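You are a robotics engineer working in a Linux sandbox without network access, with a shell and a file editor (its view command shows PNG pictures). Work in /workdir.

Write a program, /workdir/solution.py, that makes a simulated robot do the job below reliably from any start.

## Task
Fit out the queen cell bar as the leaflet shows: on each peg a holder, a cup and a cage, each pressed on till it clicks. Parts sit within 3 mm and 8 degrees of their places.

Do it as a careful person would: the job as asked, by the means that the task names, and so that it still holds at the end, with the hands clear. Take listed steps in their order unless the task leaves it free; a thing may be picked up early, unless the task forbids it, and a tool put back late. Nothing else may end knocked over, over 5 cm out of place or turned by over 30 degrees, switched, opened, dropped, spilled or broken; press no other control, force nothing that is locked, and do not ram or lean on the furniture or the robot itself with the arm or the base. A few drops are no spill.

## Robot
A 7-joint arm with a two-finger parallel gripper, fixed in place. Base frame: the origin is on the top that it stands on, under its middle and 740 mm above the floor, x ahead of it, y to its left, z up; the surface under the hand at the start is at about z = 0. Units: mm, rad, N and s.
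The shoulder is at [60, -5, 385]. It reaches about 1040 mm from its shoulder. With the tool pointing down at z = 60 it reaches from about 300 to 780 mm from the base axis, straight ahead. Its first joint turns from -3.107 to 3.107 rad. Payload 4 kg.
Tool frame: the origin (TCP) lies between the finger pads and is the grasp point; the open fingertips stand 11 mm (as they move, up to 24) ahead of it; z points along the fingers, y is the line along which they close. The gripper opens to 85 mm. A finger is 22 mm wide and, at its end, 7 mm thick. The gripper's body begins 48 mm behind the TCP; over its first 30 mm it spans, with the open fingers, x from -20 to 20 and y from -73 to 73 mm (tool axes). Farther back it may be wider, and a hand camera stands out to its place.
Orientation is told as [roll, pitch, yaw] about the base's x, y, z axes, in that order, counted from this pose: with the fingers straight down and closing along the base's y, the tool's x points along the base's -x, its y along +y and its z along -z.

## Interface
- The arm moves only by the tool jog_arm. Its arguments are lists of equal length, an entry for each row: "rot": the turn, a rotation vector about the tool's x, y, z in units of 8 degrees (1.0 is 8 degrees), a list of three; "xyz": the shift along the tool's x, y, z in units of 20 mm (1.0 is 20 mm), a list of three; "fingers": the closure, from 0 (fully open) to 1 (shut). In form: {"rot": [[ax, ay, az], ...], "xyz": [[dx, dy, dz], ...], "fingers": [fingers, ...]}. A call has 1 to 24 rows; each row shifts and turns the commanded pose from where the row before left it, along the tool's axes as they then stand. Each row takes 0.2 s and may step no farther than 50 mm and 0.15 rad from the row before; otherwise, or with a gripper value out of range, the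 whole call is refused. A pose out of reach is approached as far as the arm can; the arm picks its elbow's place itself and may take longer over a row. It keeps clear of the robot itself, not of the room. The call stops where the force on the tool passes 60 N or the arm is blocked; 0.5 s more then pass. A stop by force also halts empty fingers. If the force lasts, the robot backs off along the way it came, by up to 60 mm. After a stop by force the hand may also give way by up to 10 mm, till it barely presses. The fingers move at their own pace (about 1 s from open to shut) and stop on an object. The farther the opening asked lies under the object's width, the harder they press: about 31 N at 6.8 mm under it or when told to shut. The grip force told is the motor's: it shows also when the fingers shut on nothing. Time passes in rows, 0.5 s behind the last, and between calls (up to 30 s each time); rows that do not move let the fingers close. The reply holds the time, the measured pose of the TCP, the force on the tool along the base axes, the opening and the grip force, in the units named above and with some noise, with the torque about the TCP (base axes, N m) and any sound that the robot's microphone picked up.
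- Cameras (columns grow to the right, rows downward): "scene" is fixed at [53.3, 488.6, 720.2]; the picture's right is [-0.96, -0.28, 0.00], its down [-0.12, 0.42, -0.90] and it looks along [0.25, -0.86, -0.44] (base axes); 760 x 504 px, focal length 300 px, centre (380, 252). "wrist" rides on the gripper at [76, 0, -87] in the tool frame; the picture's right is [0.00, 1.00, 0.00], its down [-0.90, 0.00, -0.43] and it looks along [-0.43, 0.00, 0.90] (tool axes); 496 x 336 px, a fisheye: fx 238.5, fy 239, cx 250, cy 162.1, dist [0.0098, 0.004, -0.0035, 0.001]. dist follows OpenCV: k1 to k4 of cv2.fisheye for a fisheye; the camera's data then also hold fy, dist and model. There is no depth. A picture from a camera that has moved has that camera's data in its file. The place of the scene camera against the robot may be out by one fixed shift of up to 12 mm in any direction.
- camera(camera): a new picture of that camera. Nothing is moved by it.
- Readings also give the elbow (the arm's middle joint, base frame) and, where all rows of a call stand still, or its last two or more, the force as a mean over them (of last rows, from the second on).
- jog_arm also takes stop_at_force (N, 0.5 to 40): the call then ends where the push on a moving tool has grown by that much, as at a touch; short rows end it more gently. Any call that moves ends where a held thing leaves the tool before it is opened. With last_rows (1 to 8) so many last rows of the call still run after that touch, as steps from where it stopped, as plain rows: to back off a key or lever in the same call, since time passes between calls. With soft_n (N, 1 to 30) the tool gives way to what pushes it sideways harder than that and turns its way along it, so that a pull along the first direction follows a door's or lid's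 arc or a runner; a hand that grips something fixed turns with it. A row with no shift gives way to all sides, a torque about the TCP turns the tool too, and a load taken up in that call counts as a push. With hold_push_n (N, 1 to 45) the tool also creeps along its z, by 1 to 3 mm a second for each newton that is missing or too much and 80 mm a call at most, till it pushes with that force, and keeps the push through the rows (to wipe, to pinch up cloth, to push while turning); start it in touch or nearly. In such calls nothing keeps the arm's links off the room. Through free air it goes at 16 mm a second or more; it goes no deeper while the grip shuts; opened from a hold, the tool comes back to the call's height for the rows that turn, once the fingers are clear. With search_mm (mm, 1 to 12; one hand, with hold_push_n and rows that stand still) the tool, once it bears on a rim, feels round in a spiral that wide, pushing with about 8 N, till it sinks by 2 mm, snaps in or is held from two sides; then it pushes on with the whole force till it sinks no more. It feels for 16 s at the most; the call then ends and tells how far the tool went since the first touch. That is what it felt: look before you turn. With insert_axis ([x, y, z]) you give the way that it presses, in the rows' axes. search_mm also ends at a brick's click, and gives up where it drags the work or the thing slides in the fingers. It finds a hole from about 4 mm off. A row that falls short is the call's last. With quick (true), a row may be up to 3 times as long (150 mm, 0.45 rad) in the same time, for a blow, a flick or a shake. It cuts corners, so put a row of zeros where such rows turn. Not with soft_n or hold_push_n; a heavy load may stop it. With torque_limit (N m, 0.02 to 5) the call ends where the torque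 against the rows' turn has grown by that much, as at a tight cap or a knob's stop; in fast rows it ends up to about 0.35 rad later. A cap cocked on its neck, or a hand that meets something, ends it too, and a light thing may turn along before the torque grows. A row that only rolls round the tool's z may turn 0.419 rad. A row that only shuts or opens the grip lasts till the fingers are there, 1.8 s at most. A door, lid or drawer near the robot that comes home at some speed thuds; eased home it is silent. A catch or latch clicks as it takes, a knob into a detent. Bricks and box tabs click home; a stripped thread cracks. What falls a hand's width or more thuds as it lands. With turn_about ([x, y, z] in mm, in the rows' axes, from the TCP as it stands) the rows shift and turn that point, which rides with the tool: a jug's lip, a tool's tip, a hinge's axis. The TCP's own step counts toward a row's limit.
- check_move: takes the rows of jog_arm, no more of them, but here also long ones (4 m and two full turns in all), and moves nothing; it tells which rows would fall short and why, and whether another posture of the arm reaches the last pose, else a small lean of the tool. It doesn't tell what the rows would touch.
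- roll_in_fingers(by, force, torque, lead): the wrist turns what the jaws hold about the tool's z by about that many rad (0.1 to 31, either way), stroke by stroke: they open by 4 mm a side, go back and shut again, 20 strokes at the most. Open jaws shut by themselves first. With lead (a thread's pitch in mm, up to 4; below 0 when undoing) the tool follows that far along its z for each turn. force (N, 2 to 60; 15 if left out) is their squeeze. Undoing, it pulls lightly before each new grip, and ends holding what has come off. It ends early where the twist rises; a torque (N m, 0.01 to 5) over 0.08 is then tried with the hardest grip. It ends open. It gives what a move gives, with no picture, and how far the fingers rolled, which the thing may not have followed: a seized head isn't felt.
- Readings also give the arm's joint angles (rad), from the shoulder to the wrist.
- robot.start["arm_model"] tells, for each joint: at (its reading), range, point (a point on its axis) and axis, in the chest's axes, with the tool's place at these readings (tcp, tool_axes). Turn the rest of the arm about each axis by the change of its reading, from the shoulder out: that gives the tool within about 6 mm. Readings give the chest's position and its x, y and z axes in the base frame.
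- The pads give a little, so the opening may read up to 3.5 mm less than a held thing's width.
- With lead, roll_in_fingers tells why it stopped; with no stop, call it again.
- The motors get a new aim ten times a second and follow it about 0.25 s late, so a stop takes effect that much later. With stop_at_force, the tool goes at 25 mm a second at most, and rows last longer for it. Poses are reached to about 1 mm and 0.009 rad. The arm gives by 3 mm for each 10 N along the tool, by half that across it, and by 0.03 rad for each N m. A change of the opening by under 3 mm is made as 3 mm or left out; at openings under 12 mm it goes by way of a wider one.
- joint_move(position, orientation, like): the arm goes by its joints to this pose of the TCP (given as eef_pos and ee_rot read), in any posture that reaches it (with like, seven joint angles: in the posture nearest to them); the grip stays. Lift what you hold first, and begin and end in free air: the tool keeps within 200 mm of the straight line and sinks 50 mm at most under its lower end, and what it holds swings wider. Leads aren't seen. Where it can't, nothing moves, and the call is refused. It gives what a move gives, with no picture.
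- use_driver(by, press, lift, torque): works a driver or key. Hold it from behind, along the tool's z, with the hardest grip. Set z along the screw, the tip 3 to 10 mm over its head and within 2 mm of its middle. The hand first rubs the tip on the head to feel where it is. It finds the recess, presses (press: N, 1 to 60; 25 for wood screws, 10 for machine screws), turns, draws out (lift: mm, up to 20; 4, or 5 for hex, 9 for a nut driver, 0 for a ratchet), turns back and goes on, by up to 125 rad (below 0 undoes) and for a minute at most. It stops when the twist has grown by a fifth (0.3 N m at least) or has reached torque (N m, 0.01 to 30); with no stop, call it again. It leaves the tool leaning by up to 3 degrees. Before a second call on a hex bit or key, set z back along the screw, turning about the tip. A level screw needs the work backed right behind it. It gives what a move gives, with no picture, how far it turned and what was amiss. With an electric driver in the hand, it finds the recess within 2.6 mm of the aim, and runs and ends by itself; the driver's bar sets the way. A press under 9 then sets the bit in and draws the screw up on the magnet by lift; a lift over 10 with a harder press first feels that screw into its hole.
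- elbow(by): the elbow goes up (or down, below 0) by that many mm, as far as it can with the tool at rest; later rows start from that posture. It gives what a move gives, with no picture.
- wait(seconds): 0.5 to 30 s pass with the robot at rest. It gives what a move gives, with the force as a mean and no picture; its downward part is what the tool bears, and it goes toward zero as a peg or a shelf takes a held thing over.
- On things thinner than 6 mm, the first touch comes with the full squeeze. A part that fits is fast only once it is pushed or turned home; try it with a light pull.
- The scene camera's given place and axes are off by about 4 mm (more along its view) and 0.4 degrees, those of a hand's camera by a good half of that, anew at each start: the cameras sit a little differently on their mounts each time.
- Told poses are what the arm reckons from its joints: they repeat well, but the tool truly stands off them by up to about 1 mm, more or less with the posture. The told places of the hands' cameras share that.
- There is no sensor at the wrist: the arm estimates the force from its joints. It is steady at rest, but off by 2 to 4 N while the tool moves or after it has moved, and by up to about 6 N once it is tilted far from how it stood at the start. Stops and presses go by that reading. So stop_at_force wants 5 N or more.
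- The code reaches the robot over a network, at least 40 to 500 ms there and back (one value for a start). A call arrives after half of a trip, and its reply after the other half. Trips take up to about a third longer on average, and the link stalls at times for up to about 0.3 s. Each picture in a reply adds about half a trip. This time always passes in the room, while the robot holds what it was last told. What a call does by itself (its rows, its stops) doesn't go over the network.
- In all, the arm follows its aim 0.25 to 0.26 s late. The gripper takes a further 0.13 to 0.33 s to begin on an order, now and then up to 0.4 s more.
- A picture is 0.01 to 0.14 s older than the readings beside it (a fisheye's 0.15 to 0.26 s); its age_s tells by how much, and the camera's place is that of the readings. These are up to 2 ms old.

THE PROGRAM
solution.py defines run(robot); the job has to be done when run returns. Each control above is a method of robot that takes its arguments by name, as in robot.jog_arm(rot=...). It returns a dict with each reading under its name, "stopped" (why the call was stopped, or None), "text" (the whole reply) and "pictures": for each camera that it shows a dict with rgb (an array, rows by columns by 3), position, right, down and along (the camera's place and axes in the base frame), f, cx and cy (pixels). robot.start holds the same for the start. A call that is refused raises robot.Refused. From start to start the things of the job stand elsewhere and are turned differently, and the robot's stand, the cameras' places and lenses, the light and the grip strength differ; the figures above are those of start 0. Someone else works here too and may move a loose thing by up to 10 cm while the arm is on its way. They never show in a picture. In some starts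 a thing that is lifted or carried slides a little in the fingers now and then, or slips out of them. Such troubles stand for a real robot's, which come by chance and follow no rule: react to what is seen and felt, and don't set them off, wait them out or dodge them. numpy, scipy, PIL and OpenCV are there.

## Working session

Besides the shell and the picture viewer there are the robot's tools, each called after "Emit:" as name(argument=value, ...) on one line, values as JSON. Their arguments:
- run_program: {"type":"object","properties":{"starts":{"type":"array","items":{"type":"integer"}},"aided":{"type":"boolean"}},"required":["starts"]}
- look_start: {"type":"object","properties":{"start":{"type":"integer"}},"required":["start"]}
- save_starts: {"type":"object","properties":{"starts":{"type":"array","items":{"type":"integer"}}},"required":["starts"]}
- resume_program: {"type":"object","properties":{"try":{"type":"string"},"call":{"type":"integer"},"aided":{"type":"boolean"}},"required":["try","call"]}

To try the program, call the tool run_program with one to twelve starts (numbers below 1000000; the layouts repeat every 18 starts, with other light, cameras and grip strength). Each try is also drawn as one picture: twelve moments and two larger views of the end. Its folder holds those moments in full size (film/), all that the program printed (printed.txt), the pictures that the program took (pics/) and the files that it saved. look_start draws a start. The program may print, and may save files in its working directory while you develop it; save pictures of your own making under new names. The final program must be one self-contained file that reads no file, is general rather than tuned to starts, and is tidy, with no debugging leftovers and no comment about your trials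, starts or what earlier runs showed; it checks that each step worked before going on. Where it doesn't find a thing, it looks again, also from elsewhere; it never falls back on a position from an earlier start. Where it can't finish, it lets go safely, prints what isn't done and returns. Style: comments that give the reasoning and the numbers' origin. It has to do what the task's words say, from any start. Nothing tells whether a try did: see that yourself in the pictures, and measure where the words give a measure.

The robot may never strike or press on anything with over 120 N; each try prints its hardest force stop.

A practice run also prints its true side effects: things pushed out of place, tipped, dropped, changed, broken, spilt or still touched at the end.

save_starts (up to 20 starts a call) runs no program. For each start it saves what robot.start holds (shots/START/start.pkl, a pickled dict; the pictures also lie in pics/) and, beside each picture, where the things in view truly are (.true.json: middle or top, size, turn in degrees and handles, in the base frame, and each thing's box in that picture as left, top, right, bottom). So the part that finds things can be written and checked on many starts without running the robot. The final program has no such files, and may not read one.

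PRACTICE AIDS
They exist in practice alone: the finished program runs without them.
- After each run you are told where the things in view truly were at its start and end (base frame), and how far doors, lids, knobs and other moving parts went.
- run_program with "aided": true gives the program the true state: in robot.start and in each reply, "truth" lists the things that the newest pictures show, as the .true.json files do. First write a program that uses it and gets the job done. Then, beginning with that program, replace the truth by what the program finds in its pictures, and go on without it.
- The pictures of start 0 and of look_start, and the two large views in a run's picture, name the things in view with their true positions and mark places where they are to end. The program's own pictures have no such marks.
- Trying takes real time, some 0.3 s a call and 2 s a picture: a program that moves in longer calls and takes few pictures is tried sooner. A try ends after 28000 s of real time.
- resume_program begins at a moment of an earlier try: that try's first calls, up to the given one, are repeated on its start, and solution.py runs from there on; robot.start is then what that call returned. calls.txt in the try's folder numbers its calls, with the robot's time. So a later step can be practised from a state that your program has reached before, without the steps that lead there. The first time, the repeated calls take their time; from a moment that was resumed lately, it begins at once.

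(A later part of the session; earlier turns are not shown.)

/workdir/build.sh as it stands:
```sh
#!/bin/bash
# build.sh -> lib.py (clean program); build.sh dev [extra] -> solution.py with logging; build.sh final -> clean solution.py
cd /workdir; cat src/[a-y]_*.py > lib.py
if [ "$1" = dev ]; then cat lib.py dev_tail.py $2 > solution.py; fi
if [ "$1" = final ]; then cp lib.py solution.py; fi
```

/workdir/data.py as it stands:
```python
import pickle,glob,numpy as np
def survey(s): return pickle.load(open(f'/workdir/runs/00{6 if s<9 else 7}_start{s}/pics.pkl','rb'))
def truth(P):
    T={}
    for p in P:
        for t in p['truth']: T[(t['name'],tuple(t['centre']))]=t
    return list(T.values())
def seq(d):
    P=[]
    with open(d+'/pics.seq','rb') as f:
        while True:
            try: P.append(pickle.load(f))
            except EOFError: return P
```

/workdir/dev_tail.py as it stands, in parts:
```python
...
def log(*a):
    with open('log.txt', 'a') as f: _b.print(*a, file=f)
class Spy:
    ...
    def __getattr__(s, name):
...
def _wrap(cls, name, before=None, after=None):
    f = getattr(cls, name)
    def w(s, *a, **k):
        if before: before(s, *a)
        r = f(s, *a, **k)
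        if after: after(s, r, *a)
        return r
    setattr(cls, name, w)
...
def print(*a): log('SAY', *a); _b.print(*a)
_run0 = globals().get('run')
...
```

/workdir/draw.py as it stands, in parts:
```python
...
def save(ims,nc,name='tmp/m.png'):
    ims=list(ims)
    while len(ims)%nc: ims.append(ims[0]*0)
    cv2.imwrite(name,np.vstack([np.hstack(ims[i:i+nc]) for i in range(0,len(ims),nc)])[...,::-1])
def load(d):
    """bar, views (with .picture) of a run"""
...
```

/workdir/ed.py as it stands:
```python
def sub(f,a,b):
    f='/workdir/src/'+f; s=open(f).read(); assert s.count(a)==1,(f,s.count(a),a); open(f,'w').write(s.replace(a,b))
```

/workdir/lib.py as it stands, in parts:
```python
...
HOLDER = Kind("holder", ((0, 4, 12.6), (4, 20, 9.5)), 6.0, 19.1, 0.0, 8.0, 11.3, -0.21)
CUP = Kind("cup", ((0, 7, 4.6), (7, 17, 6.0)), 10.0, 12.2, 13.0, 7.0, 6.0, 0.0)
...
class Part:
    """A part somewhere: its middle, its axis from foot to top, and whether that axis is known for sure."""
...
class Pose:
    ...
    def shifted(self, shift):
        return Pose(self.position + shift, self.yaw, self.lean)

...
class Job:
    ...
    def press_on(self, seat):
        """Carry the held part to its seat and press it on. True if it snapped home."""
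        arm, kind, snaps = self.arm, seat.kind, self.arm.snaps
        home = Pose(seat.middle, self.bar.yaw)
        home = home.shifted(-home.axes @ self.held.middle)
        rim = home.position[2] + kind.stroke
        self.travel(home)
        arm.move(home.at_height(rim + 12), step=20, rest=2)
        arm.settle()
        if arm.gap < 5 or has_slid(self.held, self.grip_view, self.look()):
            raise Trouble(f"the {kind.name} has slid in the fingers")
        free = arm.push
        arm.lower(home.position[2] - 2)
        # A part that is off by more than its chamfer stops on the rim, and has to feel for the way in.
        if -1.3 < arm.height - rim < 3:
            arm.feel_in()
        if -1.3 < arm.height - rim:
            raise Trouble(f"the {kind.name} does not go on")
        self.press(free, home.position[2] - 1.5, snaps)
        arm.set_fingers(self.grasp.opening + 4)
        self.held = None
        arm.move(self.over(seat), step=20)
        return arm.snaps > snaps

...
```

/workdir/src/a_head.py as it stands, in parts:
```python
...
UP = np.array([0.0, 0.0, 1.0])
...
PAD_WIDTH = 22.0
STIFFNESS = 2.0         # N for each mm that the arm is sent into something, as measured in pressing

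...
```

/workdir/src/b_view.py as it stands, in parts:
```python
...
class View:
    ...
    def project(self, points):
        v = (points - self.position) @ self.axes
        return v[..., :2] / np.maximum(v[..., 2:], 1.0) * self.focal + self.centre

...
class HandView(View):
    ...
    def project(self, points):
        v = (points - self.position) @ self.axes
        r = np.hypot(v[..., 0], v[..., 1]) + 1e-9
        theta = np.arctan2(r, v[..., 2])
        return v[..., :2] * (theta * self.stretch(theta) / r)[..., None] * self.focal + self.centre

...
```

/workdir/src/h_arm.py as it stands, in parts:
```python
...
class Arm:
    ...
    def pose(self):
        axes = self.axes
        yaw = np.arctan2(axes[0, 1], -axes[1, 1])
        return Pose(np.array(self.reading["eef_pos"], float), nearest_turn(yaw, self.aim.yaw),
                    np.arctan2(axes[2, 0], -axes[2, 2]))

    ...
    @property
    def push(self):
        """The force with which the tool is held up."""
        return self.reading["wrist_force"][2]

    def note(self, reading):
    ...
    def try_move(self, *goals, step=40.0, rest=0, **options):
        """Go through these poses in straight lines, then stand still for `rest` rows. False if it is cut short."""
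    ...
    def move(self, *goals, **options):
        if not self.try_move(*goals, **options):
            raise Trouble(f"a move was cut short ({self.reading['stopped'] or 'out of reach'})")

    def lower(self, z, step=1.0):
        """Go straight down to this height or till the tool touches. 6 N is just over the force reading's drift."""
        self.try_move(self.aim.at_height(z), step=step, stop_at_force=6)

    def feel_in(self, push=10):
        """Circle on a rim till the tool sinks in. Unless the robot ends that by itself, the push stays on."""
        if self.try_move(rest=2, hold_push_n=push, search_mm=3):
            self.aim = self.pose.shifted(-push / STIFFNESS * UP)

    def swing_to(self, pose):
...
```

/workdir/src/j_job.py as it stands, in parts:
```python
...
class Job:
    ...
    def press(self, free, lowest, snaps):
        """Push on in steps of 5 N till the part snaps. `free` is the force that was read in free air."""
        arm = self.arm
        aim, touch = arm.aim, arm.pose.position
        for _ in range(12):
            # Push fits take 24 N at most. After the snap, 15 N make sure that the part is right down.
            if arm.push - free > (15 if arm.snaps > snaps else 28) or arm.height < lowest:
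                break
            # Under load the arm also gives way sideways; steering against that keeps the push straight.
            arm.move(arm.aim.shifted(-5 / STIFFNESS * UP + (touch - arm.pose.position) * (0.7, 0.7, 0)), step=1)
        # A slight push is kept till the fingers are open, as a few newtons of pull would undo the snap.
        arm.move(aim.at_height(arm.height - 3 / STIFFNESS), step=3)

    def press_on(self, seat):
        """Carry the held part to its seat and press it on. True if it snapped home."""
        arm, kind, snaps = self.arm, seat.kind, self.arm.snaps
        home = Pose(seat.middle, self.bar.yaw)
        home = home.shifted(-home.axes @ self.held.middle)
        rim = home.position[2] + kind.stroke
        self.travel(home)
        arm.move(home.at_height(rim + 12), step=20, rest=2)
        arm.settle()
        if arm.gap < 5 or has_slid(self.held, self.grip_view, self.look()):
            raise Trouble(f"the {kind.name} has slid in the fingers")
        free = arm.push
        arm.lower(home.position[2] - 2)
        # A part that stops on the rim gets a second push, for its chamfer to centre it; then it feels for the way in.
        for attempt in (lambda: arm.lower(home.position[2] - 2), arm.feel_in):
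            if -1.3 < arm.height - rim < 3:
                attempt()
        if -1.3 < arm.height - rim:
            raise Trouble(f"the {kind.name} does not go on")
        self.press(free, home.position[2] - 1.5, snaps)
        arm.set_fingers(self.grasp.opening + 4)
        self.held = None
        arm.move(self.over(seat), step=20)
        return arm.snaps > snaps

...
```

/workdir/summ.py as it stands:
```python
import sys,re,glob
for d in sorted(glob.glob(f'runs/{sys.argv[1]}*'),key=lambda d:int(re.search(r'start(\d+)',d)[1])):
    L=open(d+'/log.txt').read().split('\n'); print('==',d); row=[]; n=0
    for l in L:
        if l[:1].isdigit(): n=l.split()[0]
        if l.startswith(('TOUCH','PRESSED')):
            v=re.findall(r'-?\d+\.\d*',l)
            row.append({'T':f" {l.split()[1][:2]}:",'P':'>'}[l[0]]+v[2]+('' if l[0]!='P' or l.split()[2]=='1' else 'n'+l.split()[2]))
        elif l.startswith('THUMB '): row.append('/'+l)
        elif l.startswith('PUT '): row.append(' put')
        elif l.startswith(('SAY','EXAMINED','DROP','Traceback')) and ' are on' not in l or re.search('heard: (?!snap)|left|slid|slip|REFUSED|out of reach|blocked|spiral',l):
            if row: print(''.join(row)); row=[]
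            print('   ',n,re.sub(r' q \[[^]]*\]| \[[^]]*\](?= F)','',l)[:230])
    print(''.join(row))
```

```bash
cd /workdir && ./L 015_start6 296 318; ./L 015_start15 220 231
```

```text
296 press_on>set_fingers 3 t690 [477.1, 64.5, 81.3] [0.0, 0.007, -3.14] F [-0.2, -0.5, 1.1] o 27.9 0.1 
297 press_on 2 t692 [476.4, 64.3, 105.7] [0.0, 0.007, -3.14] F [-0.2, -0.9, -1.1] o 27.9 0.0 
TAKE G(cup[407.2  11.3   8.5][ 0.  0. 10.]S [-78.1   0.    0. ] 0.0 )
298 take>travel 14 t696 [407.2, 11.7, 108.0] [-0.005, 0.003, 1.775] F [-0.3, -0.1, -0.1] o 23.9 0.0 
299 take>look PIC 89 [('cell cup', [408.0, 12.0, 9.0], 0, [0.0, 17.0])]
300 take 1 t697 [406.4, 14.1, 107.7] [-0.005, 0.003, 1.775] F [-0.2, -0.5, 0.8] o 23.9 0.1 
301 take 15 t701 [406.9, 14.2, 34.0] [-0.005, 0.003, 1.775] F [-0.5, -1.3, 1.4] o 23.9 0.0 
302 take>look PIC 90 [('cell cup', [408.0, 12.0, 9.0], 0, [0.0, 17.0])]
303 take>set_fingers 3 t704 [407.1, 14.4, 34.4] [-0.005, 0.003, 1.775] F [-0.3, -1.0, 1.9] o 12.0 29.0 
304 take>look PIC 91 [('cell cup', [408.0, 12.0, 9.0], 1, [0.0, 17.0])]
HELD cup[406.7  13.8   8.5][ 0.  0. 10.]S cup[ 0.4  0.  25.9][  0.  -0. -10.]S
305 press_on>travel 17 t709 [530.0, 63.7, 119.5] [-0.004, 0.002, 3.137] F [-0.6, -1.1, 0.7] o 12.0 28.4 
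306 press_on 3 t710 [530.0, 64.9, 103.7] [-0.004, 0.002, 3.137] F [-0.3, -0.7, 1.7] o 12.0 28.9 
307 press_on>settle 2 t712 [530.7, 64.0, 102.5] [-0.004, 0.002, 3.137] F [-0.3, -0.2, 2.1] o 12.0 28.5 
308 press_on>look PIC 92 [('cup holder', [531.0, 65.0, 46.0], 0, [36.0, 56.0]), ('cell cup', [533.0, 64.0, 77.0], 1, [68.0, 85.0])]
309 press_on 22 t717 [530.6, 63.2, 90.6] [-0.004, 0.002, 3.137] F [1.3, -0.4, 1.5] o 12.0 28.7 stopped in row 16: TOUCH
310 press_on>feel_in 2 t724 [528.3, 65.6, 84.3] [0.004, 0.009, -3.14] F [-0.1, -0.6, 3.2] o 12.0 28.8 the tool went since the first touch: [-2.4, 2.5, -6.0] | stopped in row 2: it sank and bears again, or is he
TOUCH cup [-1.6  1.6  0.9]
311 press_on>press 3 t725 [528.5, 65.8, 84.1] [0.002, 0.009, -3.14] F [-1.6, -1.0, 8.2] o 12.0 28.8 
312 press_on>press 3 t727 [528.6, 65.8, 84.1] [0.002, 0.01, -3.138] F [-2.0, -0.3, 11.7] o 12.0 29.1 
313 press_on>press 3 t728 [528.5, 65.8, 84.0] [0.002, 0.012, -3.14] F [-2.7, -1.3, 15.6] o 12.0 28.7 
314 press_on>press 3 t730 [528.9, 65.6, 82.5] [0.004, 0.012, -3.14] F [-2.7, -2.1, 17.2] o 12.0 28.8 heard: snap
315 press_on>press 3 t731 [529.0, 65.6, 82.5] [0.004, 0.011, -3.14] F [0.1, -2.0, 5.8] o 12.0 28.6 
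PRESSED cup 1 [-0.9  1.6 -0.9]
316 press_on>set_fingers 3 t734 [528.9, 65.6, 82.5] [0.002, 0.009, -3.14] F [0.0, -0.7, 1.5] o 27.9 0.0 
317 press_on 2 t735 [530.4, 64.7, 105.3] [0.003, 0.0, -3.14] F [1.1, 0.1, 0.6] o 27.9 0.0 
TAKE G(cage[505.9 118.3  36. ][ 0.  0. 10.]S [14.9  0.   0. ] 0.0 )
318 take>travel 6 t738 [505.0, 119.5, 107.9] [0.005, 0.003, -2.883] F [0.2, -0.9, -0.1] o 38.0 0.0 
220 press_on 3 t370 [321.3, 201.7, 160.3] [0.0, 0.007, -2.356] F [1.2, -0.5, 0.0] o 42.0 0.1 
TAKE G(cage[363.9 176.5  36. ][ 0.  0. 10.]S [-9.9  0.   0. ] 0.0 )
221 take>travel 11 t373 [364.6, 176.9, 146.5] [-0.005, -0.002, 2.974] F [-0.2, 0.0, 0.1] o 38.0 0.0 
222 take>look PIC 52 [('roller cage', [363.0, 176.0, 36.0], 0, [0.0, 72.0])]
223 take 1 t374 [364.6, 176.9, 146.5] [-0.005, -0.002, 2.974] F [-0.2, 0.0, 0.1] o 38.0 0.0 
224 take 16 t378 [364.2, 177.4, 68.4] [-0.005, -0.002, 2.974] F [-0.4, -0.7, 0.5] o 38.0 0.0 
225 take>look PIC 53 [('roller cage', [363.0, 176.0, 36.0], 0, [0.0, 72.0])]
226 take>set_fingers 3 t380 [364.1, 177.3, 68.4] [-0.005, -0.002, 2.974] F [-0.4, -0.8, 0.5] o 23.1 32.9 
227 take>look PIC 54 [('roller cage', [364.0, 177.0, 36.0], 1, [0.0, 72.0])]
HELD cage[363.7 177.2  36. ][ 0.  0. 10.]S cage[-0.3  0.  32.4][ -0.  -0. -10.]S
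228 press_on>travel 14 t383 [360.0, 240.5, 152.7] [-0.002, 0.005, -2.36] F [0.7, -0.9, -0.5] o 23.1 33.6 
229 press_on 3 t385 [360.3, 240.6, 135.8] [-0.002, 0.004, -2.36] F [-0.5, 0.1, 0.2] o 23.1 33.2 
230 press_on>look PIC 55 [('cup holder', [359.0, 239.0, 46.0], 0, [36.0, 56.0]), ('roller cage', [360.0, 241.0, 104.0], 1, [67.0, 140.0]), ('cell cup', [359.0, 239.0, 58.0], 0, [49.0, 66.0])]
231 press_on 24 t388 [360.7, 240.4, 124.3] [-0.002, 0.004, -2.36] F [0.1, -0.9, 1.0] o 23.1 32.9 stopped in row 15: TOUCH
```

```bash
cd /workdir && python - <<'E'
from ed import sub
sub('j_job.py','''        # A part that stops on the rim gets a second push, for its chamfer to centre it; then it feels for the way in.
        for attempt in (lambda: arm.lower(home.position[2] - 2), arm.feel_in):
            if -1.3 < arm.height - rim < 3:
                attempt()
''','''        # A part that is off by more than its chamfer stops on the rim, and has to feel for the way in.
        if -1.3 < arm.height - rim < 3:
            arm.feel_in()
''')
sub('h_arm.py','''    def feel_in(self, push=10):
        """Circle on a rim till the tool sinks in. Unless the robot ends that by itself, the push stays on."""
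        if self.try_move(rest=2, hold_push_n=push, search_mm=3):
            self.aim = self.pose.shifted(-push / STIFFNESS * UP)
''','''    def feel_in(self):
        """Circle on a rim till the tool sinks in. If that runs out of time, it leaves a load on, which is eased."""
        before = self.force
        if self.try_move(rest=2, hold_push_n=10, search_mm=3):
            self.aim = self.pose.shifted((before - self.force) / STIFFNESS)
            self.move(self.pose.shifted(-3 * UP / STIFFNESS))
''')
sub('h_arm.py','''    def push(self):
        """The force with which the tool is held up."""
        return self.reading["wrist_force"][2]
''','''    def force(self):
        return np.array(self.reading["wrist_force"])
''')
sub('a_head.py','''STIFFNESS = 2.0         # N for each mm that the arm is sent into something, as measured in pressing''',
'''STIFFNESS = np.array([4.0, 4.0, 2.0])       # N for each mm that the tool is sent into something, as measured''')
sub('j_job.py','if arm.push - free >','if arm.force[2] - free >')
sub('j_job.py','-5 / STIFFNESS * UP','-5 * UP / STIFFNESS')
sub('j_job.py','arm.height - 3 / STIFFNESS)','arm.height - 3 / STIFFNESS[2])')
s=open('src/j_job.py').read().replace('arm.push','arm.force[2]'); open('src/j_job.py','w').write(s)
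E
./build.sh; grep -n "held thing left" runs/01[1-5]*/log.txt | sed 's/ q \[[^]]*\]//' | cut -c1-200
```

```text
runs/012_start12/log.txt:345:285 put_down>travel 21 t505 [250.6, 349.6, 120.5] [0.0, -0.353, -2.171] F [-0.1, -0.2, -1.7] o 0.0 30.6 stopped in row 16: the held thing left the tool; the commanded pose
runs/012_start12/log.txt:397:329 press_on>settle 2 t598 [435.0, 385.3, 98.6] [0.002, -0.005, -2.356] F [0.6, -0.1, 0.8] o 0.0 27.0 stopped in row 2: the held thing left the tool; the commanded pose is
runs/015_start5/log.txt:115:100 put_down>travel 21 t179 [496.6, -4.5, 119.5] [-0.005, 0.174, 3.129] F [-1.1, 2.7, -2.0] o 0.0 17.9 stopped in row 19: the held thing left the tool; the commanded pose i
runs/015_start5/log.txt:116:SAY a move was cut short (stopped in row 19: the held thing left the tool; the commanded pose is now the measured one); looking again
runs/015_start6/log.txt:150:130 press_on>travel 12 t307 [531.8, 48.9, 115.5] [-0.002, 0.002, -3.033] F [-0.6, -0.2, -0.1] o 0.0 23.0 stopped in row 9: the held thing left the tool; the commanded pose 
runs/015_start6/log.txt:151:SAY a move was cut short (stopped in row 9: the held thing left the tool; the commanded pose is now the measured one); looking again
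runs/015_start6/log.txt:212:181 put_down 17 t440 [435.6, 234.9, 100.0] [-0.002, 1.047, -3.126] F [-0.5, -0.8, 0.9] o 0.0 20.9 heard: thud | stopped in row 5: the held thing left the tool; the commande
```

```bash
cd /workdir && cat > x16.py <<'E'

class Dropper(Spy):
    """opens the fingers in mid-travel now and then, and words the reply as the robot would"""
    def jog_arm(s, **kw):
        call = Spy.__getattr__(s, 'jog_arm'); job = s.job
        names = [f.name for f in _tb.extract_stack()]
        n = len(kw['xyz'])
        if job.held and 'travel' in names and 'settle' not in names and n > 8 and len(job.fitted) in s.todo:
            s.todo.remove(len(job.fitted))
            k = int(s.rng.integers(max(2, n // 3), n - 3)); m = min(n, k + 4)
            f = [1.0] * k + [1 - (s.last['opening'] + 9) / 85] * (m - k)
            call(xyz=kw['xyz'][:m], rot=kw['rot'][:m], fingers=f)
            r = dict(call(xyz=[[0, 0, 0]] * 3, rot=[[0, 0, 0]] * 3, fingers=[1.0] * 3))
            log('DROP', job.held.kind.name, r['eef_pos'])
            r['stopped'] = 'left'; r['text'] += ' the held thing left the tool'
            return r
        return call(**kw)
def run(robot):
    global SPY, Job
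    SPY = Dropper(robot); SPY.rng = np.random.default_rng(int(abs(robot.start['eef_pos'][0] * 10)) + SEED)
    SPY.todo = [int(4 * k + SPY.rng.integers(4)) for k in range(3)]
    _wrap(Job, '__init__', after=lambda s, r, *a: setattr(SPY, 'job', s))
    try: _run0(SPY)
    except Exception: log(_tb.format_exc()); raise
SEED = 0
E
./build.sh dev x16.py; cat > t_held.py <<'E'
from draw import *
import glob,sys
for d in sorted(glob.glob('runs/'+sys.argv[1]+'*')):
    last=None; out=[]
    for p in seq(d):
        if not 5<p['opening']<25 or p.get('model')!='fisheye': continue
        pos,ax=p['tcp']; T=[(t,(np.array(t['centre'])-pos)@ax) for t in p['truth'] or []]; T=[x for x in T if np.linalg.norm(x[1]-(0,0,25))<14]
        if not T: continue
        if p['who'].startswith('take'): last=T[0]
        elif last:
            dd=T[0][1]-last[1]
            if np.abs(dd).max()>1.4 or ('press' in p['who'] and T[0][0]['tilt']>2): out.append((p['call'],T[0][0]['name'],dd,T[0][0]['tilt']))
    print(d,out)
E
python t_held.py 01[45]
```

```text
runs/014_start12 []
runs/014_start15 []
runs/015_start0 []
runs/015_start15 []
runs/015_start3 []
runs/015_start4 []
runs/015_start5 [(131, 'cup holder', array([ 0.86, -0.04,  2.52]), 10)]
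runs/015_start6 [(161, 'cup holder', array([-3.23, -0.48,  0.79]), 92)]
```

Emit:
run_program(starts=[1007,1077,1015,1001,1034,1061], aided=true)

```text
start 1007: the program ran to its end; ended at 502 s after 270 calls; force stops 0; side effects: qb cup2 is still touched; picture: runs/020_start1007/film.png
truly, at the start (base frame, mm): cup holder middle [543.0, 271.0, 10.0], turned -170.0 degrees; cell cup middle [433.0, 175.0, 9.0], turned 137.0 degrees; roller cage middle [523.0, 193.0, 36.0], turned 114.0 degrees; cup holder middle [606.0, -25.0, 10.0], turned 28.0 degrees; cell cup middle [268.0, 92.0, 9.0], turned -40.0 degrees; roller cage middle [339.0, 202.0, 36.0], turned -28.0 degrees; cup holder middle [678.0, 31.0, 10.0], turned -80.0 degrees; cell cup middle [389.0, -56.0, 9.0], turned 8.0 degrees; roller cage middle [387.0, 187.0, 36.0], turned -97.0 degrees; cup holder middle [690.0, 93.0, 10.0], turned -64.0 degrees; cell cup middle [460.0, 235.0, 9.0], turned -2.0 degrees; roller cage middle [375.0, 60.0, 36.0], turned 120.0 degrees; cell bar leaflet middle [535.0, -213.0, 133.0], turned -174.0 degrees
truly, at the end (base frame, mm): cup holder middle [527.0, 115.0, 46.0], turned 161.0 degrees; cell cup middle [527.0, 115.0, 58.0], turned 152.0 degrees; roller cage middle [523.0, 193.0, 36.0], turned 114.0 degrees; cup holder middle [581.0, 115.0, 46.0], turned 100.0 degrees; cell cup middle [539.0, 53.0, 121.0], turned -54.0 degrees; roller cage middle [339.0, 202.0, 36.0], turned -28.0 degrees; cup holder middle [473.0, 115.0, 46.0], turned -82.0 degrees; cell cup middle [419.0, 115.0, 58.0], turned 18.0 degrees; roller cage middle [387.0, 187.0, 36.0], turned -97.0 degrees; cup holder middle [419.0, 115.0, 46.0], turned -72.0 degrees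; cell cup middle [473.0, 115.0, 58.0], turned -22.0 degrees; roller cage middle [375.0, 60.0, 36.0], turned 120.0 degrees; cell bar leaflet middle [535.0, -213.0, 133.0], turned -174.0 degrees
a part has slipped from the fingers; looking again
a part has slipped from the fingers; looking again
a move was cut short (stopped in row 20: the arm was blocked (upper arm on something outside); the commanded pose is now the measured one); looking again
a move was cut short (stopped in row 3: the arm was blocked (upper arm on something outside); the commanded pose is now the measured one)
a move was cut short (stopped in row 3: the arm was blocked (upper arm on something outside); the commanded pose is now the measured one)
a move was cut short (stopped in row 3: the arm was blocked; the commanded pose is now the measured one)
Not done: the cup in the hand can't be put down
a move was cut short (stopped in row 3: the arm was blocked (upper arm on something outside); the commanded pose is now the measured one)
a move was cut short (stopped in row 3: the arm was blocked (upper arm on something outside); the commanded pose is now the measured one)
a move was cut short (stopped in row 3: the arm was blocked (upper arm on something outside); the commanded pose is now the measured one)
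Not done: the cup in the hand can't be put down
4 of 4 holders are on
3 of 4 cups are on
0 of 4 cages are on

start 1077: the program ran to its end; ended at 287 s after 155 calls; force stops 0; side effects: none; picture: runs/020_start1077/film.png
truly, at the start (base frame, mm): cup holder middle [557.0, 481.0, 10.0], turned -71.0 degrees; cell cup middle [252.0, 257.0, 9.0], turned 136.0 degrees; roller cage middle [363.0, 176.0, 36.0], turned -165.0 degrees; cup holder middle [629.0, 424.0, 10.0], turned 117.0 degrees; cell cup middle [275.0, 281.0, 9.0], turned 41.0 degrees; roller cage middle [170.0, 86.0, 36.0], turned 165.0 degrees; cup holder middle [540.0, 335.0, 10.0], turned -127.0 degrees; cell cup middle [464.0, 399.0, 9.0], turned 35.0 degrees; roller cage middle [295.0, 79.0, 36.0], turned -84.0 degrees; cup holder middle [442.0, 216.0, 10.0], turned -130.0 degrees; cell cup middle [587.0, 284.0, 9.0], turned 129.0 degrees; roller cage middle [444.0, 141.0, 36.0], turned -59.0 degrees
truly, at the end (base frame, mm): cup holder middle [321.0, 201.0, 46.0], turned -68.0 degrees; cell cup middle [252.0, 257.0, 9.0], turned 136.0 degrees; roller cage middle [363.0, 176.0, 36.0], turned -165.0 degrees; cup holder middle [484.0, 496.0, 11.0], turned -143.0 degrees; cell cup middle [275.0, 281.0, 9.0], turned 41.0 degrees; roller cage middle [170.0, 86.0, 36.0], turned 165.0 degrees; cup holder middle [359.0, 239.0, 46.0], turned -149.0 degrees; cell cup middle [464.0, 399.0, 9.0], turned 35.0 degrees; roller cage middle [295.0, 79.0, 36.0], turned -84.0 degrees; cup holder middle [397.0, 277.0, 46.0], turned -125.0 degrees; cell cup middle [587.0, 284.0, 9.0], turned 129.0 degrees; roller cage middle [444.0, 141.0, 36.0], turned -59.0 degrees; cell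 bar leaflet middle [640.0, 99.0, 133.0], turned -143.0 degrees
the holder is not between the fingers; looking again
a part has slipped from the fingers; looking again
a move was cut short (out of reach); looking again
Not done: a move was cut short (out of reach)
3 of 4 holders are on
0 of 4 cups are on
0 of 4 cages are on

start 1015: the program ran to its end; ended at 814 s after 436 calls; force stops 0; side effects: none; picture: runs/020_start1015/film.png
truly, at the start (base frame, mm): cup holder middle [495.0, -163.0, 10.0], turned -74.0 degrees; cell cup middle [627.0, 73.0, 9.0], turned 139.0 degrees; roller cage middle [199.0, 22.0, 36.0], turned 9.0 degrees; cup holder middle [484.0, 106.0, 10.0], turned -165.0 degrees; cell cup middle [788.0, -6.0, 9.0], turned 162.0 degrees; roller cage middle [345.0, 207.0, 36.0], turned 48.0 degrees; cup holder middle [636.0, -94.0, 10.0], turned -133.0 degrees; cell cup middle [449.0, -130.0, 9.0], turned -43.0 degrees; roller cage middle [415.0, 149.0, 36.0], turned 161.0 degrees; cup holder middle [773.0, 106.0, 10.0], turned 95.0 degrees; cell cup middle [541.0, -132.0, 9.0], turned -176.0 degrees; roller cage middle [262.0, 13.0, 36.0], turned -105.0 degrees; cell bar leaflet middle [562.0, -317.0, 133.0], turned 176.0 degrees
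truly, at the end (base frame, mm): roller cage middle [581.0, 15.0, 76.0], turned -42.0 degrees; roller cage middle [473.0, 15.0, 76.0], turned 12.0 degrees; roller cage middle [419.0, 15.0, 76.0], turned 139.0 degrees; roller cage middle [527.0, 15.0, 76.0], turned -126.0 degrees; cell bar leaflet middle [562.0, -317.0, 133.0], turned 176.0 degrees
a part has slipped from the fingers; looking again
a part has slipped from the fingers; looking again
a part has slipped from the fingers; looking again
4 of 4 holders are on
4 of 4 cups are on
4 of 4 cages are on

start 1001: the program ran to its end; ended at 871 s after 328 calls; force stops 0; side effects: none; picture: runs/020_start1001/film.png
truly, at the start (base frame, mm): cup holder middle [584.0, -38.0, 10.0], turned 100.0 degrees; cell cup middle [571.0, -96.0, 9.0], turned -145.0 degrees; roller cage middle [410.0, -44.0, 36.0], turned -92.0 degrees; cup holder middle [516.0, -121.0, 10.0], turned 103.0 degrees; cell cup middle [334.0, 75.0, 9.0], turned 157.0 degrees; roller cage middle [503.0, 88.0, 36.0], turned 50.0 degrees; cup holder middle [452.0, -125.0, 10.0], turned 160.0 degrees; cell cup middle [268.0, -2.0, 9.0], turned -145.0 degrees; roller cage middle [377.0, 79.0, 36.0], turned -4.0 degrees; cup holder middle [444.0, 107.0, 10.0], turned -91.0 degrees; cell cup middle [665.0, -101.0, 9.0], turned -9.0 degrees; roller cage middle [358.0, -39.0, 36.0], turned -34.0 degrees; cell bar leaflet middle [424.0, -262.0, 133.0], turned -180.0 degrees
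truly, at the end (base frame, mm): cup holder middle [568.0, -156.0, 16.0], turned -35.0 degrees; cell cup middle [571.0, -96.0, 9.0], turned -145.0 degrees; roller cage middle [410.0, -44.0, 36.0], turned -92.0 degrees; cup holder middle [423.0, 15.0, 46.0], turned 69.0 degrees; cell cup middle [334.0, 75.0, 9.0], turned 157.0 degrees; roller cage middle [503.0, 88.0, 36.0], turned 50.0 degrees; cup holder middle [477.0, 15.0, 46.0], turned 99.0 degrees; cell cup middle [268.0, -2.0, 9.0], turned -145.0 degrees; roller cage middle [377.0, 79.0, 36.0], turned -4.0 degrees; cup holder middle [369.0, 15.0, 46.0], turned -108.0 degrees; cell cup middle [665.0, -101.0, 9.0], turned -9.0 degrees; roller cage middle [358.0, -39.0, 36.0], turned -34.0 degrees; cell bar leaflet middle [424.0, -262.0, 133.0], turned -180.0 degrees
a part has slipped from the fingers; looking again
no holder is in sight and within reach; looking again
no holder is in sight and within reach; looking again
no holder is in sight and within reach; looking again
no holder is in sight and within reach; looking again
the holder is not where it seemed to be; looking again
Not done: the holder is not where it seemed to be
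3 of 4 holders are on
0 of 4 cups are on
0 of 4 cages are on

start 1034: the program ran to its end; ended at 1125 s after 482 calls; force stops 0; side effects: none; picture: runs/020_start1034/film.png
truly, at the start (base frame, mm): cup holder middle [549.0, -100.0, 10.0], turned -21.0 degrees; cell cup middle [753.0, -72.0, 9.0], turned -164.0 degrees; roller cage middle [303.0, -3.0, 36.0], turned 166.0 degrees; cup holder middle [492.0, -49.0, 10.0], turned 112.0 degrees; cell cup middle [501.0, -164.0, 9.0], turned -96.0 degrees; roller cage middle [441.0, 128.0, 36.0], turned 106.0 degrees; cup holder middle [581.0, 120.0, 10.0], turned 39.0 degrees; cell cup middle [291.0, -44.0, 9.0], turned 176.0 degrees; roller cage middle [483.0, -118.0, 36.0], turned -178.0 degrees; cup holder middle [574.0, -171.0, 10.0], turned -18.0 degrees; cell cup middle [207.0, -140.0, 9.0], turned -131.0 degrees; roller cage middle [370.0, 63.0, 36.0], turned -67.0 degrees; cell bar leaflet middle [553.0, -306.0, 133.0], turned -178.0 degrees
truly, at the end (base frame, mm): cup holder middle [473.0, 15.0, 46.0], turned -9.0 degrees; cell cup middle [419.0, 15.0, 58.0], turned -160.0 degrees; roller cage middle [303.0, -3.0, 36.0], turned 166.0 degrees; cup holder middle [581.0, 15.0, 46.0], turned -41.0 degrees; cell cup middle [473.0, 15.0, 58.0], turned -68.0 degrees; roller cage middle [441.0, 128.0, 36.0], turned 106.0 degrees; cup holder middle [419.0, 15.0, 46.0], turned 26.0 degrees; cell cup middle [423.0, 39.0, 18.0], turned -148.0 degrees; roller cage middle [471.0, -137.0, 36.0], turned -123.0 degrees; cup holder middle [527.0, 15.0, 46.0], turned -70.0 degrees; cell cup middle [527.0, 15.0, 58.0], turned -86.0 degrees; roller cage middle [370.0, 63.0, 36.0],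 turned -67.0 degrees; cell bar leaflet middle [553.0, -306.0, 133.0], turned -178.0 degrees
a part has slipped from the fingers; looking again
a part has slipped from the fingers; looking again
no cup is in sight and within reach; looking again
no cup is in sight and within reach; looking again
no cup is in sight and within reach; looking again
no cup is in sight and within reach; looking again
no cup is in sight and within reach; looking again
Not done: no cup is in sight and within reach
4 of 4 holders are on
3 of 4 cups are on
0 of 4 cages are on

start 1061: the program ran to its end; ended at 542 s after 301 calls; force stops 0; side effects: qb cup2 is still touched; picture: runs/020_start1061/film.png
truly, at the start (base frame, mm): cup holder middle [543.0, 271.0, 10.0], turned -170.0 degrees; cell cup middle [433.0, 175.0, 9.0], turned 137.0 degrees; roller cage middle [523.0, 193.0, 36.0], turned 114.0 degrees; cup holder middle [606.0, -25.0, 10.0], turned 28.0 degrees; cell cup middle [268.0, 92.0, 9.0], turned -40.0 degrees; roller cage middle [339.0, 202.0, 36.0], turned -28.0 degrees; cup holder middle [678.0, 31.0, 10.0], turned -80.0 degrees; cell cup middle [389.0, -56.0, 9.0], turned 8.0 degrees; roller cage middle [387.0, 187.0, 36.0], turned -97.0 degrees; cup holder middle [690.0, 93.0, 10.0], turned -64.0 degrees; cell cup middle [460.0, 235.0, 9.0], turned -2.0 degrees; roller cage middle [375.0, 60.0, 36.0], turned 120.0 degrees
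truly, at the end (base frame, mm): cup holder middle [527.0, 115.0, 46.0], turned 161.0 degrees; cell cup middle [527.0, 115.0, 58.0], turned 154.0 degrees; roller cage middle [523.0, 193.0, 36.0], turned 114.0 degrees; cup holder middle [581.0, 115.0, 46.0], turned -37.0 degrees; cell cup middle [507.0, 12.0, 97.0], turned 61.0 degrees; roller cage middle [339.0, 202.0, 36.0], turned -28.0 degrees; cup holder middle [419.0, 115.0, 46.0], turned -81.0 degrees; cell cup middle [419.0, 115.0, 58.0], turned 17.0 degrees; roller cage middle [387.0, 187.0, 36.0], turned -97.0 degrees; cup holder middle [473.0, 115.0, 46.0], turned -72.0 degrees; cell cup middle [473.0, 115.0, 58.0], turned -37.0 degrees; roller cage middle [375.0, 60.0, 36.0], turned 120.0 degrees; cell bar leaflet middle [535.0, -213.0, 133.0], turned -174.0 degrees; grafting tool middle [99.0, -160.0, 4.0], turned -156.0 degrees
a part has slipped from the fingers; looking again
the cup is not between the fingers; looking again
a part has slipped from the fingers; looking again
a move was cut short (stopped in row 1: the arm was blocked (upper arm on something outside); the commanded pose is now the measured one); looking again
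a move was cut short (out of reach)
a move was cut short (out of reach)
a move was cut short (out of reach)
Not done: the cup in the hand can't be put down
a move was cut short (out of reach)
a move was cut short (out of reach)
a move was cut short (out of reach)
Not done: the cup in the hand can't be put down
4 of 4 holders are on
3 of 4 cups are on
0 of 4 cages are on
```

```bash
cd /workdir && cat > Q <<'E'
#!/bin/bash
awk -v a=$2 -v b=$3 '$1 ~ /^[0-9]+$/ {n=$1} n>=a && n<=b' runs/$1/log.txt | grep -v " PIC " | sed -E 's/ F \[[^]]*\] o [0-9.]+ [0-9.]+//; s/ t[0-9]+ / /; s/the force on the tool changed by as much as was asked.*/TOUCH/; s/; the commanded.*//' | cut -c1-${4:-200}
E
chmod +x Q; ./Q 020_start1007 238 266; echo; ./Q 020_start1061 285 296; echo; ./Q 020_start1077 146 155 300
```

```text
238 look_from>travel>jog_arm 9 [330.3, 115.3, 240.4] [-0.002, 0.002, -3.138] q [ 0.6  0.2  0.2  2.2 -0.1  0.7 -0.3] 
240 look_from>travel>jog_arm 16 [370.8, 165.8, 260.3] [-0.004, 0.0, 1.578] q [ 0.9  0.3  0.6  2.  -0.2  0.8 -1.8] 
242 look_from>travel>jog_arm 11 [629.5, 166.4, 259.7] [0.002, -0.003, 1.571] q [ 0.5  0.8  0.5  1.2 -0.4  1.3 -1.6] 
244 look_from>travel>jog_arm 16 [720.0, 116.6, 261.0] [-0.002, 0.401, -3.14] q [ 0.3  0.7  0.1  1.4 -0.   0.7 -0.2] 
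246 look_from>travel>jog_arm 16 [630.3, 66.1, 260.3] [0.005, 0.003, -1.573] q [-0.1  0.8 -0.3  1.2  0.2  1.2  1.3] 
248 look_from>travel>jog_arm 11 [370.9, 65.3, 259.6] [0.005, 0.003, -1.573] q [-0.2  0.3 -0.4  2.1  0.1  0.8  1.2] 
MAP Frame(x=np.float64(525.4519587105901), y=np.float64(-118.65656299898019), yaw=np.float64(0.10471975511965978)) [cage[376.   61.6  36. ][ 0.  0. 10.]S, cage[387.9 188.1  36. ][ 0.  0. 10.]S, cage[3
EXAMINE cup[574.9 -31.9   6. ][-7.7  6.4  0. ]
250 examine>look_from>travel>jog_arm 24 [535.4, -61.0, 126.3] [-0.002, -0.003, 1.593] q [ 0.1  0.8  0.4  1.7 -0.5  0.7 -1. ] 
251 examine>look_from>travel>jog_arm 6 [556.7, -78.2, 109.1] [-0.002, -0.002, 1.185] q [ 0.2  0.9  0.5  1.7 -0.6  0.7 -1.3] 
253 examine>look_from>travel>jog_arm 18 [625.4, -34.8, 109.5] [0.002, -0.001, 3.084] q [-0.   0.9  0.1  1.4 -0.1  0.8  0. ] 
255 examine>look_from>travel>jog_arm 18 [561.6, 16.5, 99.9] [0.001, 0.0, -1.297] q [-0.2  0.9 -0.4  1.6  0.5  0.7  1.4] 
EXAMINED cup[575.9 -31.9   6. ][-7.4  6.7  0. ]S
TAKE G(cup[575.9 -31.9   6. ][-7.4  6.7  0. ]S [137.7 -30.   90. ] 0.0 )
257 take>travel>jog_arm 10 [565.3, -21.6, 110.1] [0.002, -0.522, -0.731] q [0.5 0.8 0.5 2.  1.4 0.1 0.7] 
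259 take>jog_arm 1 [565.4, -21.6, 110.2] [0.002, -0.522, -0.733] q [0.5 0.8 0.5 2.  1.4 0.1 0.7] 
260 take>jog_arm 17 [565.4, -22.3, 27.1] [0.002, -0.522, -0.731] q [ 0.8  1.2  0.9  2.   1.1 -0.3  0.8] 
262 take>set_fingers>jog_arm 3 [565.2, -22.6, 27.2] [0.002, -0.522, -0.731] q [ 0.8  1.2  0.9  2.   1.1 -0.3  0.8] 
HELD cup[575.4 -32.1   6. ][-7.4  6.7  0. ]S cup[-1.5 -0.  25.3][ 8.7  0.1 -5. ]
264 put_down>travel>jog_arm 24 [521.6, 9.4, 123.9] [0.045, 0.719, -2.127] q [-1.   1.1 -0.8  2.1  0.1  0.1  1.5] the upper arm leant on something, up to 81 N | hardest press of base, trunk or arm so f
SAY a move was cut short (stopped in row 20: the arm was blocked (upper arm on something outside)
265 free_hand>put_down>travel>jog_arm 8 [525.0, 16.5, 129.0] [0.081, 0.737, -2.101] q [-1.   1.1 -0.9  2.1  0.1  0.   1.5] the upper arm leant on something, up to 54 N | hardest press of base, trunk o
SAY a move was cut short (stopped in row 3: the arm was blocked (upper arm on something outside)
266 free_hand>put_down>travel>jog_arm 8 [524.2, 23.6, 129.8] [0.094, 0.751, -2.096] q [-1.   1.1 -0.9  2.1  0.1  0.   1.5] the upper arm leant on something, up to 63 N | hardest press of base, trunk o
SAY a move was cut short (stopped in row 3: the arm was blocked (upper arm on something outside)

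285 examine>look_from>travel>jog_arm 18 [376.7, 75.5, 100.1] [0.004, -0.002, -1.152] q [ 0.   0.7 -0.3  2.3  0.7  0.3  1.1] 
EXAMINED cup[397.3  30.4   6. ][ 1.7 -9.8  0. ]S
TAKE G(cup[397.3  30.4   6. ][ 1.7 -9.8  0. ]S [-80. -30.  90.] 0.0 )
287 take>travel>jog_arm 24 [398.1, 20.2, 110.6] [-0.003, -0.478, 2.016] q [-0.1  0.8  0.2  2.  -0.7  0.8 -0.3] 
288 take>travel>jog_arm 5 [400.3, 15.1, 110.6] [-0.005, -0.522, 1.75] q [-0.3  0.8  0.1  2.1 -0.8  0.8 -0.3] 
290 take>jog_arm 1 [400.2, 15.1, 110.5] [-0.005, -0.522, 1.75] q [-0.3  0.8  0.1  2.1 -0.8  0.8 -0.3] 
291 take>jog_arm 17 [401.1, 16.0, 27.9] [-0.005, -0.523, 1.751] q [-0.3  1.   0.1  2.  -1.   0.6 -0.1] 
293 take>set_fingers>jog_arm 3 [401.0, 16.0, 27.8] [-0.005, -0.523, 1.751] q [-0.3  1.   0.1  2.  -1.   0.6 -0.1] 
HELD cup[397.8  30.7   6. ][ 1.7 -9.8  0. ]S cup[-2.1  0.  26.4][ 8.7  0.  -5. ]
295 put_down>travel>jog_arm 24 [405.0, 14.9, 32.4] [-0.016, -0.497, 1.775] q [-0.9  1.3 -0.9  2.   0.9  0.6 -1.8] the upper arm leant on something, up to 102 N | hardest press of base, trunk or arm so
SAY a move was cut short (stopped in row 1: the arm was blocked (upper arm on something outside)
296 free_hand>put_down>travel>jog_arm 24 [477.5, 9.7, 119.3] [-0.003, 0.639, -3.108] q [-0.8  1.7 -1.5  2.5  2.3  1.7 -1.7] out of reach, approached as far as the arm can: row 18 (row 18: joint 4 at i
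SAY a move was cut short (out of reach)

147 examine>look_from>travel>jog_arm 18 [515.5, 534.8, 100.4] [0.0, 0.0, -2.274] q [ 0.7  1.3 -0.6  0.6  0.6  1.3 -0.2] 
149 examine>look_from>travel>jog_arm 18 [437.5, 514.4, 100.1] [0.0, -0.003, -0.372] q [ 0.6  1.3 -0.9  1.   0.9  1.2  1.4] 
EXAMINED holder[483.7 496.   11.3][ 7.  -6.9 -2.1]S
TAKE G(holder[483.7 496.   11.3][ 7.  -6.9 -2.1]S [-44.6 -30.   90. ] 0.0 )
151 take>travel>jog_arm 24 [471.3, 495.2, 110.1] [-0.005, -0.306, -2.487] q [ 0.8  1.5 -0.6  0.1  0.5  1.9 -0.2] out of reach, approached as far as the arm can: row 17 (row 17: joint 4 at its end (1 is at the shoulder); short by 2.0 mm and 0.07 rad)
SAY a move was cut short (out of reach); looking again
152 look_from>travel>jog_arm 5 [469.5, 493.3, 175.6] [-0.009, -0.3, -2.484] q [ 0.8  1.5 -0.7  0.   0.7  2.  -0.2] out of reach, approached as far as the arm can: row 2 (row 2: joint 4 at its end (1 is at the shoulder); short by 10.0 mm and 0.0 rad)
SAY Not done: a move was cut short (out of reach)
153 withdraw>look_from>travel>jog_arm 1 [468.0, 491.9, 199.8] [-0.002, -0.294, -2.487] q [ 0.8  1.4 -0.7  0.   0.7  2.  -0.2] 
154 withdraw>look_from>travel>jog_arm 15 [335.6, 301.0, 199.4] [-0.005, -0.005, 2.354] q [ 0.4  0.6 -0.5  1.9  0.4  0.7 -2. ] 
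SAY 3 of 4 holders are on
SAY 0 of 4 cups are on
SAY 0 of 4 cages are on
```

```bash
cd /workdir && python summ.py 020 | grep -v "blocked\|out of reach" | cut -c1-170; cat > t1.py <<'E'
from draw import *
ims=[]
for d,c,k in (('020_start1001',(568,-156,16),HOLDER),('020_start1034',(423,39,18),CUP)):
    bar,V=load(d); p=Part(k,np.array(c,float),UP)
    E=[v for v in V if 'examine' in v.who and np.linalg.norm((v.tool_position-c)[:2])<70][:3]
    print([t for t in E[0].truth if np.linalg.norm(np.array(t['centre'])-c)<10])
    for v in E: ims.append(cv2.resize(cv2.getRectSubPix(np.asarray(v.picture['rgb']),(130,130),tuple(v.project(p.middle))),(390,390),interpolation=cv2.INTER_CUBIC))
save(ims,3)
E
python t1.py
```

```text
== runs/020_start1001
 ho:5.1>0.6 ho:4.2>0.2 ho:5.9>-2.
    104 DROP holder [536.4, 11.8, 114.5]
    104 SAY a part has slipped from the fingers; looking again
    141 EXAMINED holder[ 567.  -172.5   10. ][ -0.  -0. -10.]S
    141 SAY no holder is in sight and within reach; looking again
    178 EXAMINED holder[ 567.6 -172.4   10. ][ -0.  -0. -10.]S
    178 SAY no holder is in sight and within reach; looking again
    215 EXAMINED holder[ 567.6 -172.4   10. ][ -0.  -0. -10.]S
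    215 SAY no holder is in sight and within reach; looking again
    252 EXAMINED holder[ 567.  -172.1   10. ][ -0.  -0. -10.]S
    252 SAY no holder is in sight and within reach; looking again
    288 SAY the holder is not where it seemed to be; looking again
    325 SAY Not done: the holder is not where it seemed to be

== runs/020_start1007
 ho:6.>-0.3 ho:6.4>-0.2 ho:3.4>-0.3
    101 DROP holder [582.5, 116.2, 114.6]
    101 SAY a part has slipped from the fingers; looking again
    123 EXAMINED holder[590.9  85.5  20. ][ 0.  0. 10.]S
 put
    143 EXAMINED holder[500.  -3.  10.][ 0.  0. 10.]S
 ho:6.4>-0. cu:4.>0.2 cu:1.5>0.1 cu:4.2>-0.4
    234 DROP cup [504.6, -4.2, 118.7]
    234 SAY a part has slipped from the fingers; looking again
    256 EXAMINED cup[575.9 -31.9   6. ][-7.4  6.7  0. ]S
    264 264 put_down>travel>jog_arm 24 t478 [521.6, 9.4, 123.9] F [2.1, -0.2, -3.4] o 12.0 34.5 the upper arm leant on something, up to 81 N | hardest press of base, trun
    265 265 free_hand>put_down>travel>jog_arm 8 t482 [525.0, 16.5, 129.0] F [1.8, 4.0, 2.2] o 12.0 35.3 the upper arm leant on something, up to 54 N | hardest press of ba
    266 266 free_hand>put_down>travel>jog_arm 8 t486 [524.2, 23.6, 129.8] F [0.5, -2.1, -4.1] o 12.0 35.5 the upper arm leant on something, up to 63 N | hardest press of 
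    267 267 free_hand>put_down>travel>jog_arm 8 t490 [525.5, 29.8, 132.2] F [3.4, 0.4, -2.0] o 12.0 34.4 the upper arm leant on something, up to 56 N | hardest press of b
    267 SAY Not done: the cup in the hand can't be put down
    268 268 withdraw>free_hand>put_down>travel>jog_arm 8 t494 [526.5, 32.5, 134.7] F [3.8, -0.1, -1.1] o 12.0 34.5 the upper arm leant on something, up to 59 N | hardest 
    269 269 withdraw>free_hand>put_down>travel>jog_arm 8 t498 [526.6, 38.8, 137.4] F [2.1, 1.4, -0.4] o 12.0 35.0 the upper arm leant on something, up to 60 N | hardest p
    270 270 withdraw>free_hand>put_down>travel>jog_arm 8 t502 [527.7, 42.1, 139.5] F [2.2, 2.5, 0.6] o 12.0 34.8 the upper arm leant on something, up to 56 N | hardest pr
    270 SAY Not done: the cup in the hand can't be put down

== runs/020_start1015
 ho:6.>0. ho:3.2>0.6
    80 DROP holder [514.9, -52.8, 113.9]
    80 SAY a part has slipped from the fingers; looking again
    102 EXAMINED holder[ 498.3 -133.2   10. ][ 0.  0. 10.]S
 ho:6.4>-0. put ho:6.1>-0.4 cu:1.3>0.3 cu:2.2>0. cu:1.2>0.
    222 DROP cup [541.2, 104.5, 120.4]
    222 SAY a part has slipped from the fingers; looking again
    245 EXAMINED cup[596.8  82.9   8.5][ 0.  0. 10.]S
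 cu:1.3>-0.1 ca:1.3>-0.1 ca:1.4>-0. put ca:1.3>-0.1
    349 DROP cage [511.8, -102.8, 160.0]
    349 SAY a part has slipped from the fingers; looking again
    371 EXAMINED cage[ 521.8 -127.7   12.3][6.8 7.3 0. ]S
 put
    392 EXAMINED cage[500.5 140.   12.3][9.5 3.  0. ]S
 put
    412 EXAMINED cage[524. 115.  36.][ 0.  0. 10.]S
 ca:1.3>-0.
== runs/020_start1034
 ho:6.3>0.1 ho:6.2>0.4 ho:6.1>-0.
    99 DROP holder [580.2, 14.4, 115.9]
    99 SAY a part has slipped from the fingers; looking again
    136 EXAMINED holder[ 478.3 -100.5   10. ][ 0.  0. 10.]S
 put ho:5.9>-0.1
    176 EXAMINED cup[ 499.9 -164.     8.5][ 0.  0. 10.]S
 cu:1.3>-0.4 cu:1.4>-0.3 put cu:1.3>-0.2
    262 DROP cup [474.8, 65.7, 118.3]
    262 SAY a part has slipped from the fingers; looking again
/THUMB False
    297 SAY no cup is in sight and within reach; looking again
/THUMB False
    334 SAY no cup is in sight and within reach; looking again
/THUMB False
    370 SAY no cup is in sight and within reach; looking again
/THUMB False
    406 SAY no cup is in sight and within reach; looking again
/THUMB False
    443 SAY no cup is in sight and within reach; looking again
/THUMB False
    479 SAY Not done: no cup is in sight and within reach

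== runs/020_start1061
 ho:6.3>-1.1 ho:5.9>-0.3
    82 DROP holder [527.4, 115.8, 113.4]
    82 SAY a part has slipped from the fingers; looking again
    104 EXAMINED holder[542.7  87.2  20. ][ 0.  0. 10.]S
 ho:6.3>-0.2 put
    145 EXAMINED holder[501.  -3.  10.][ 0.  0. 10.]S
 ho:6.>-0.9 cu:1.4>-0.8
    192 SAY the cup is not between the fingers; looking again
    214 EXAMINED cup[498.9 317.3   8.5][ 0.  0. 10.]S
 cu:1.2>-1.4 cu:1.3>-2.3
    264 DROP cup [440.0, 22.4, 119.3]
    264 SAY a part has slipped from the fingers; looking again
    286 EXAMINED cup[397.3  30.4   6. ][ 1.7 -9.8  0. ]S
    295 295 put_down>travel>jog_arm 24 t515 [405.0, 14.9, 32.4] F [0.1, -1.5, -0.7] o 12.1 30.9 the upper arm leant on something, up to 102 N | hardest press of base, tru
    298 SAY Not done: the cup in the hand can't be put down
    301 SAY Not done: the cup in the hand can't be put down

== runs/020_start1077
    32 SAY the holder is not between the fingers; looking again
    54 EXAMINED holder[494.5 260.8  10. ][ 0.  0. 10.]S
 ho:4.4>0.1 ho:6.5>-0.2 ho:5.8>0.1
    127 127 put_down>travel>jog_arm 11 t224 [466.2, 387.5, 120.4] F [0.5, 0.6, 0.4] o 28.5 0.0 heard: thud
    128 DROP holder [466.1, 387.3, 120.0]
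    128 SAY a part has slipped from the fingers; looking again
    150 EXAMINED holder[483.7 496.   11.3][ 7.  -6.9 -2.1]S

[{'name': 'cup holder', 'centre': [568.0, -156.0, 16.0], 'size': [26.0, 24.0, 20.0], 'yaw': -35.0, 'tilt': 42, 'foot_top_z': [-3.0, 35.0]}]Traceback (most recent call last):
  File "/workdir/t1.py", line 6, in <module>
    print([t for t in E[0].truth if np.linalg.norm(np.array(t['centre'])-c)<10])
                      ~^^^
IndexError: list index out of range
```

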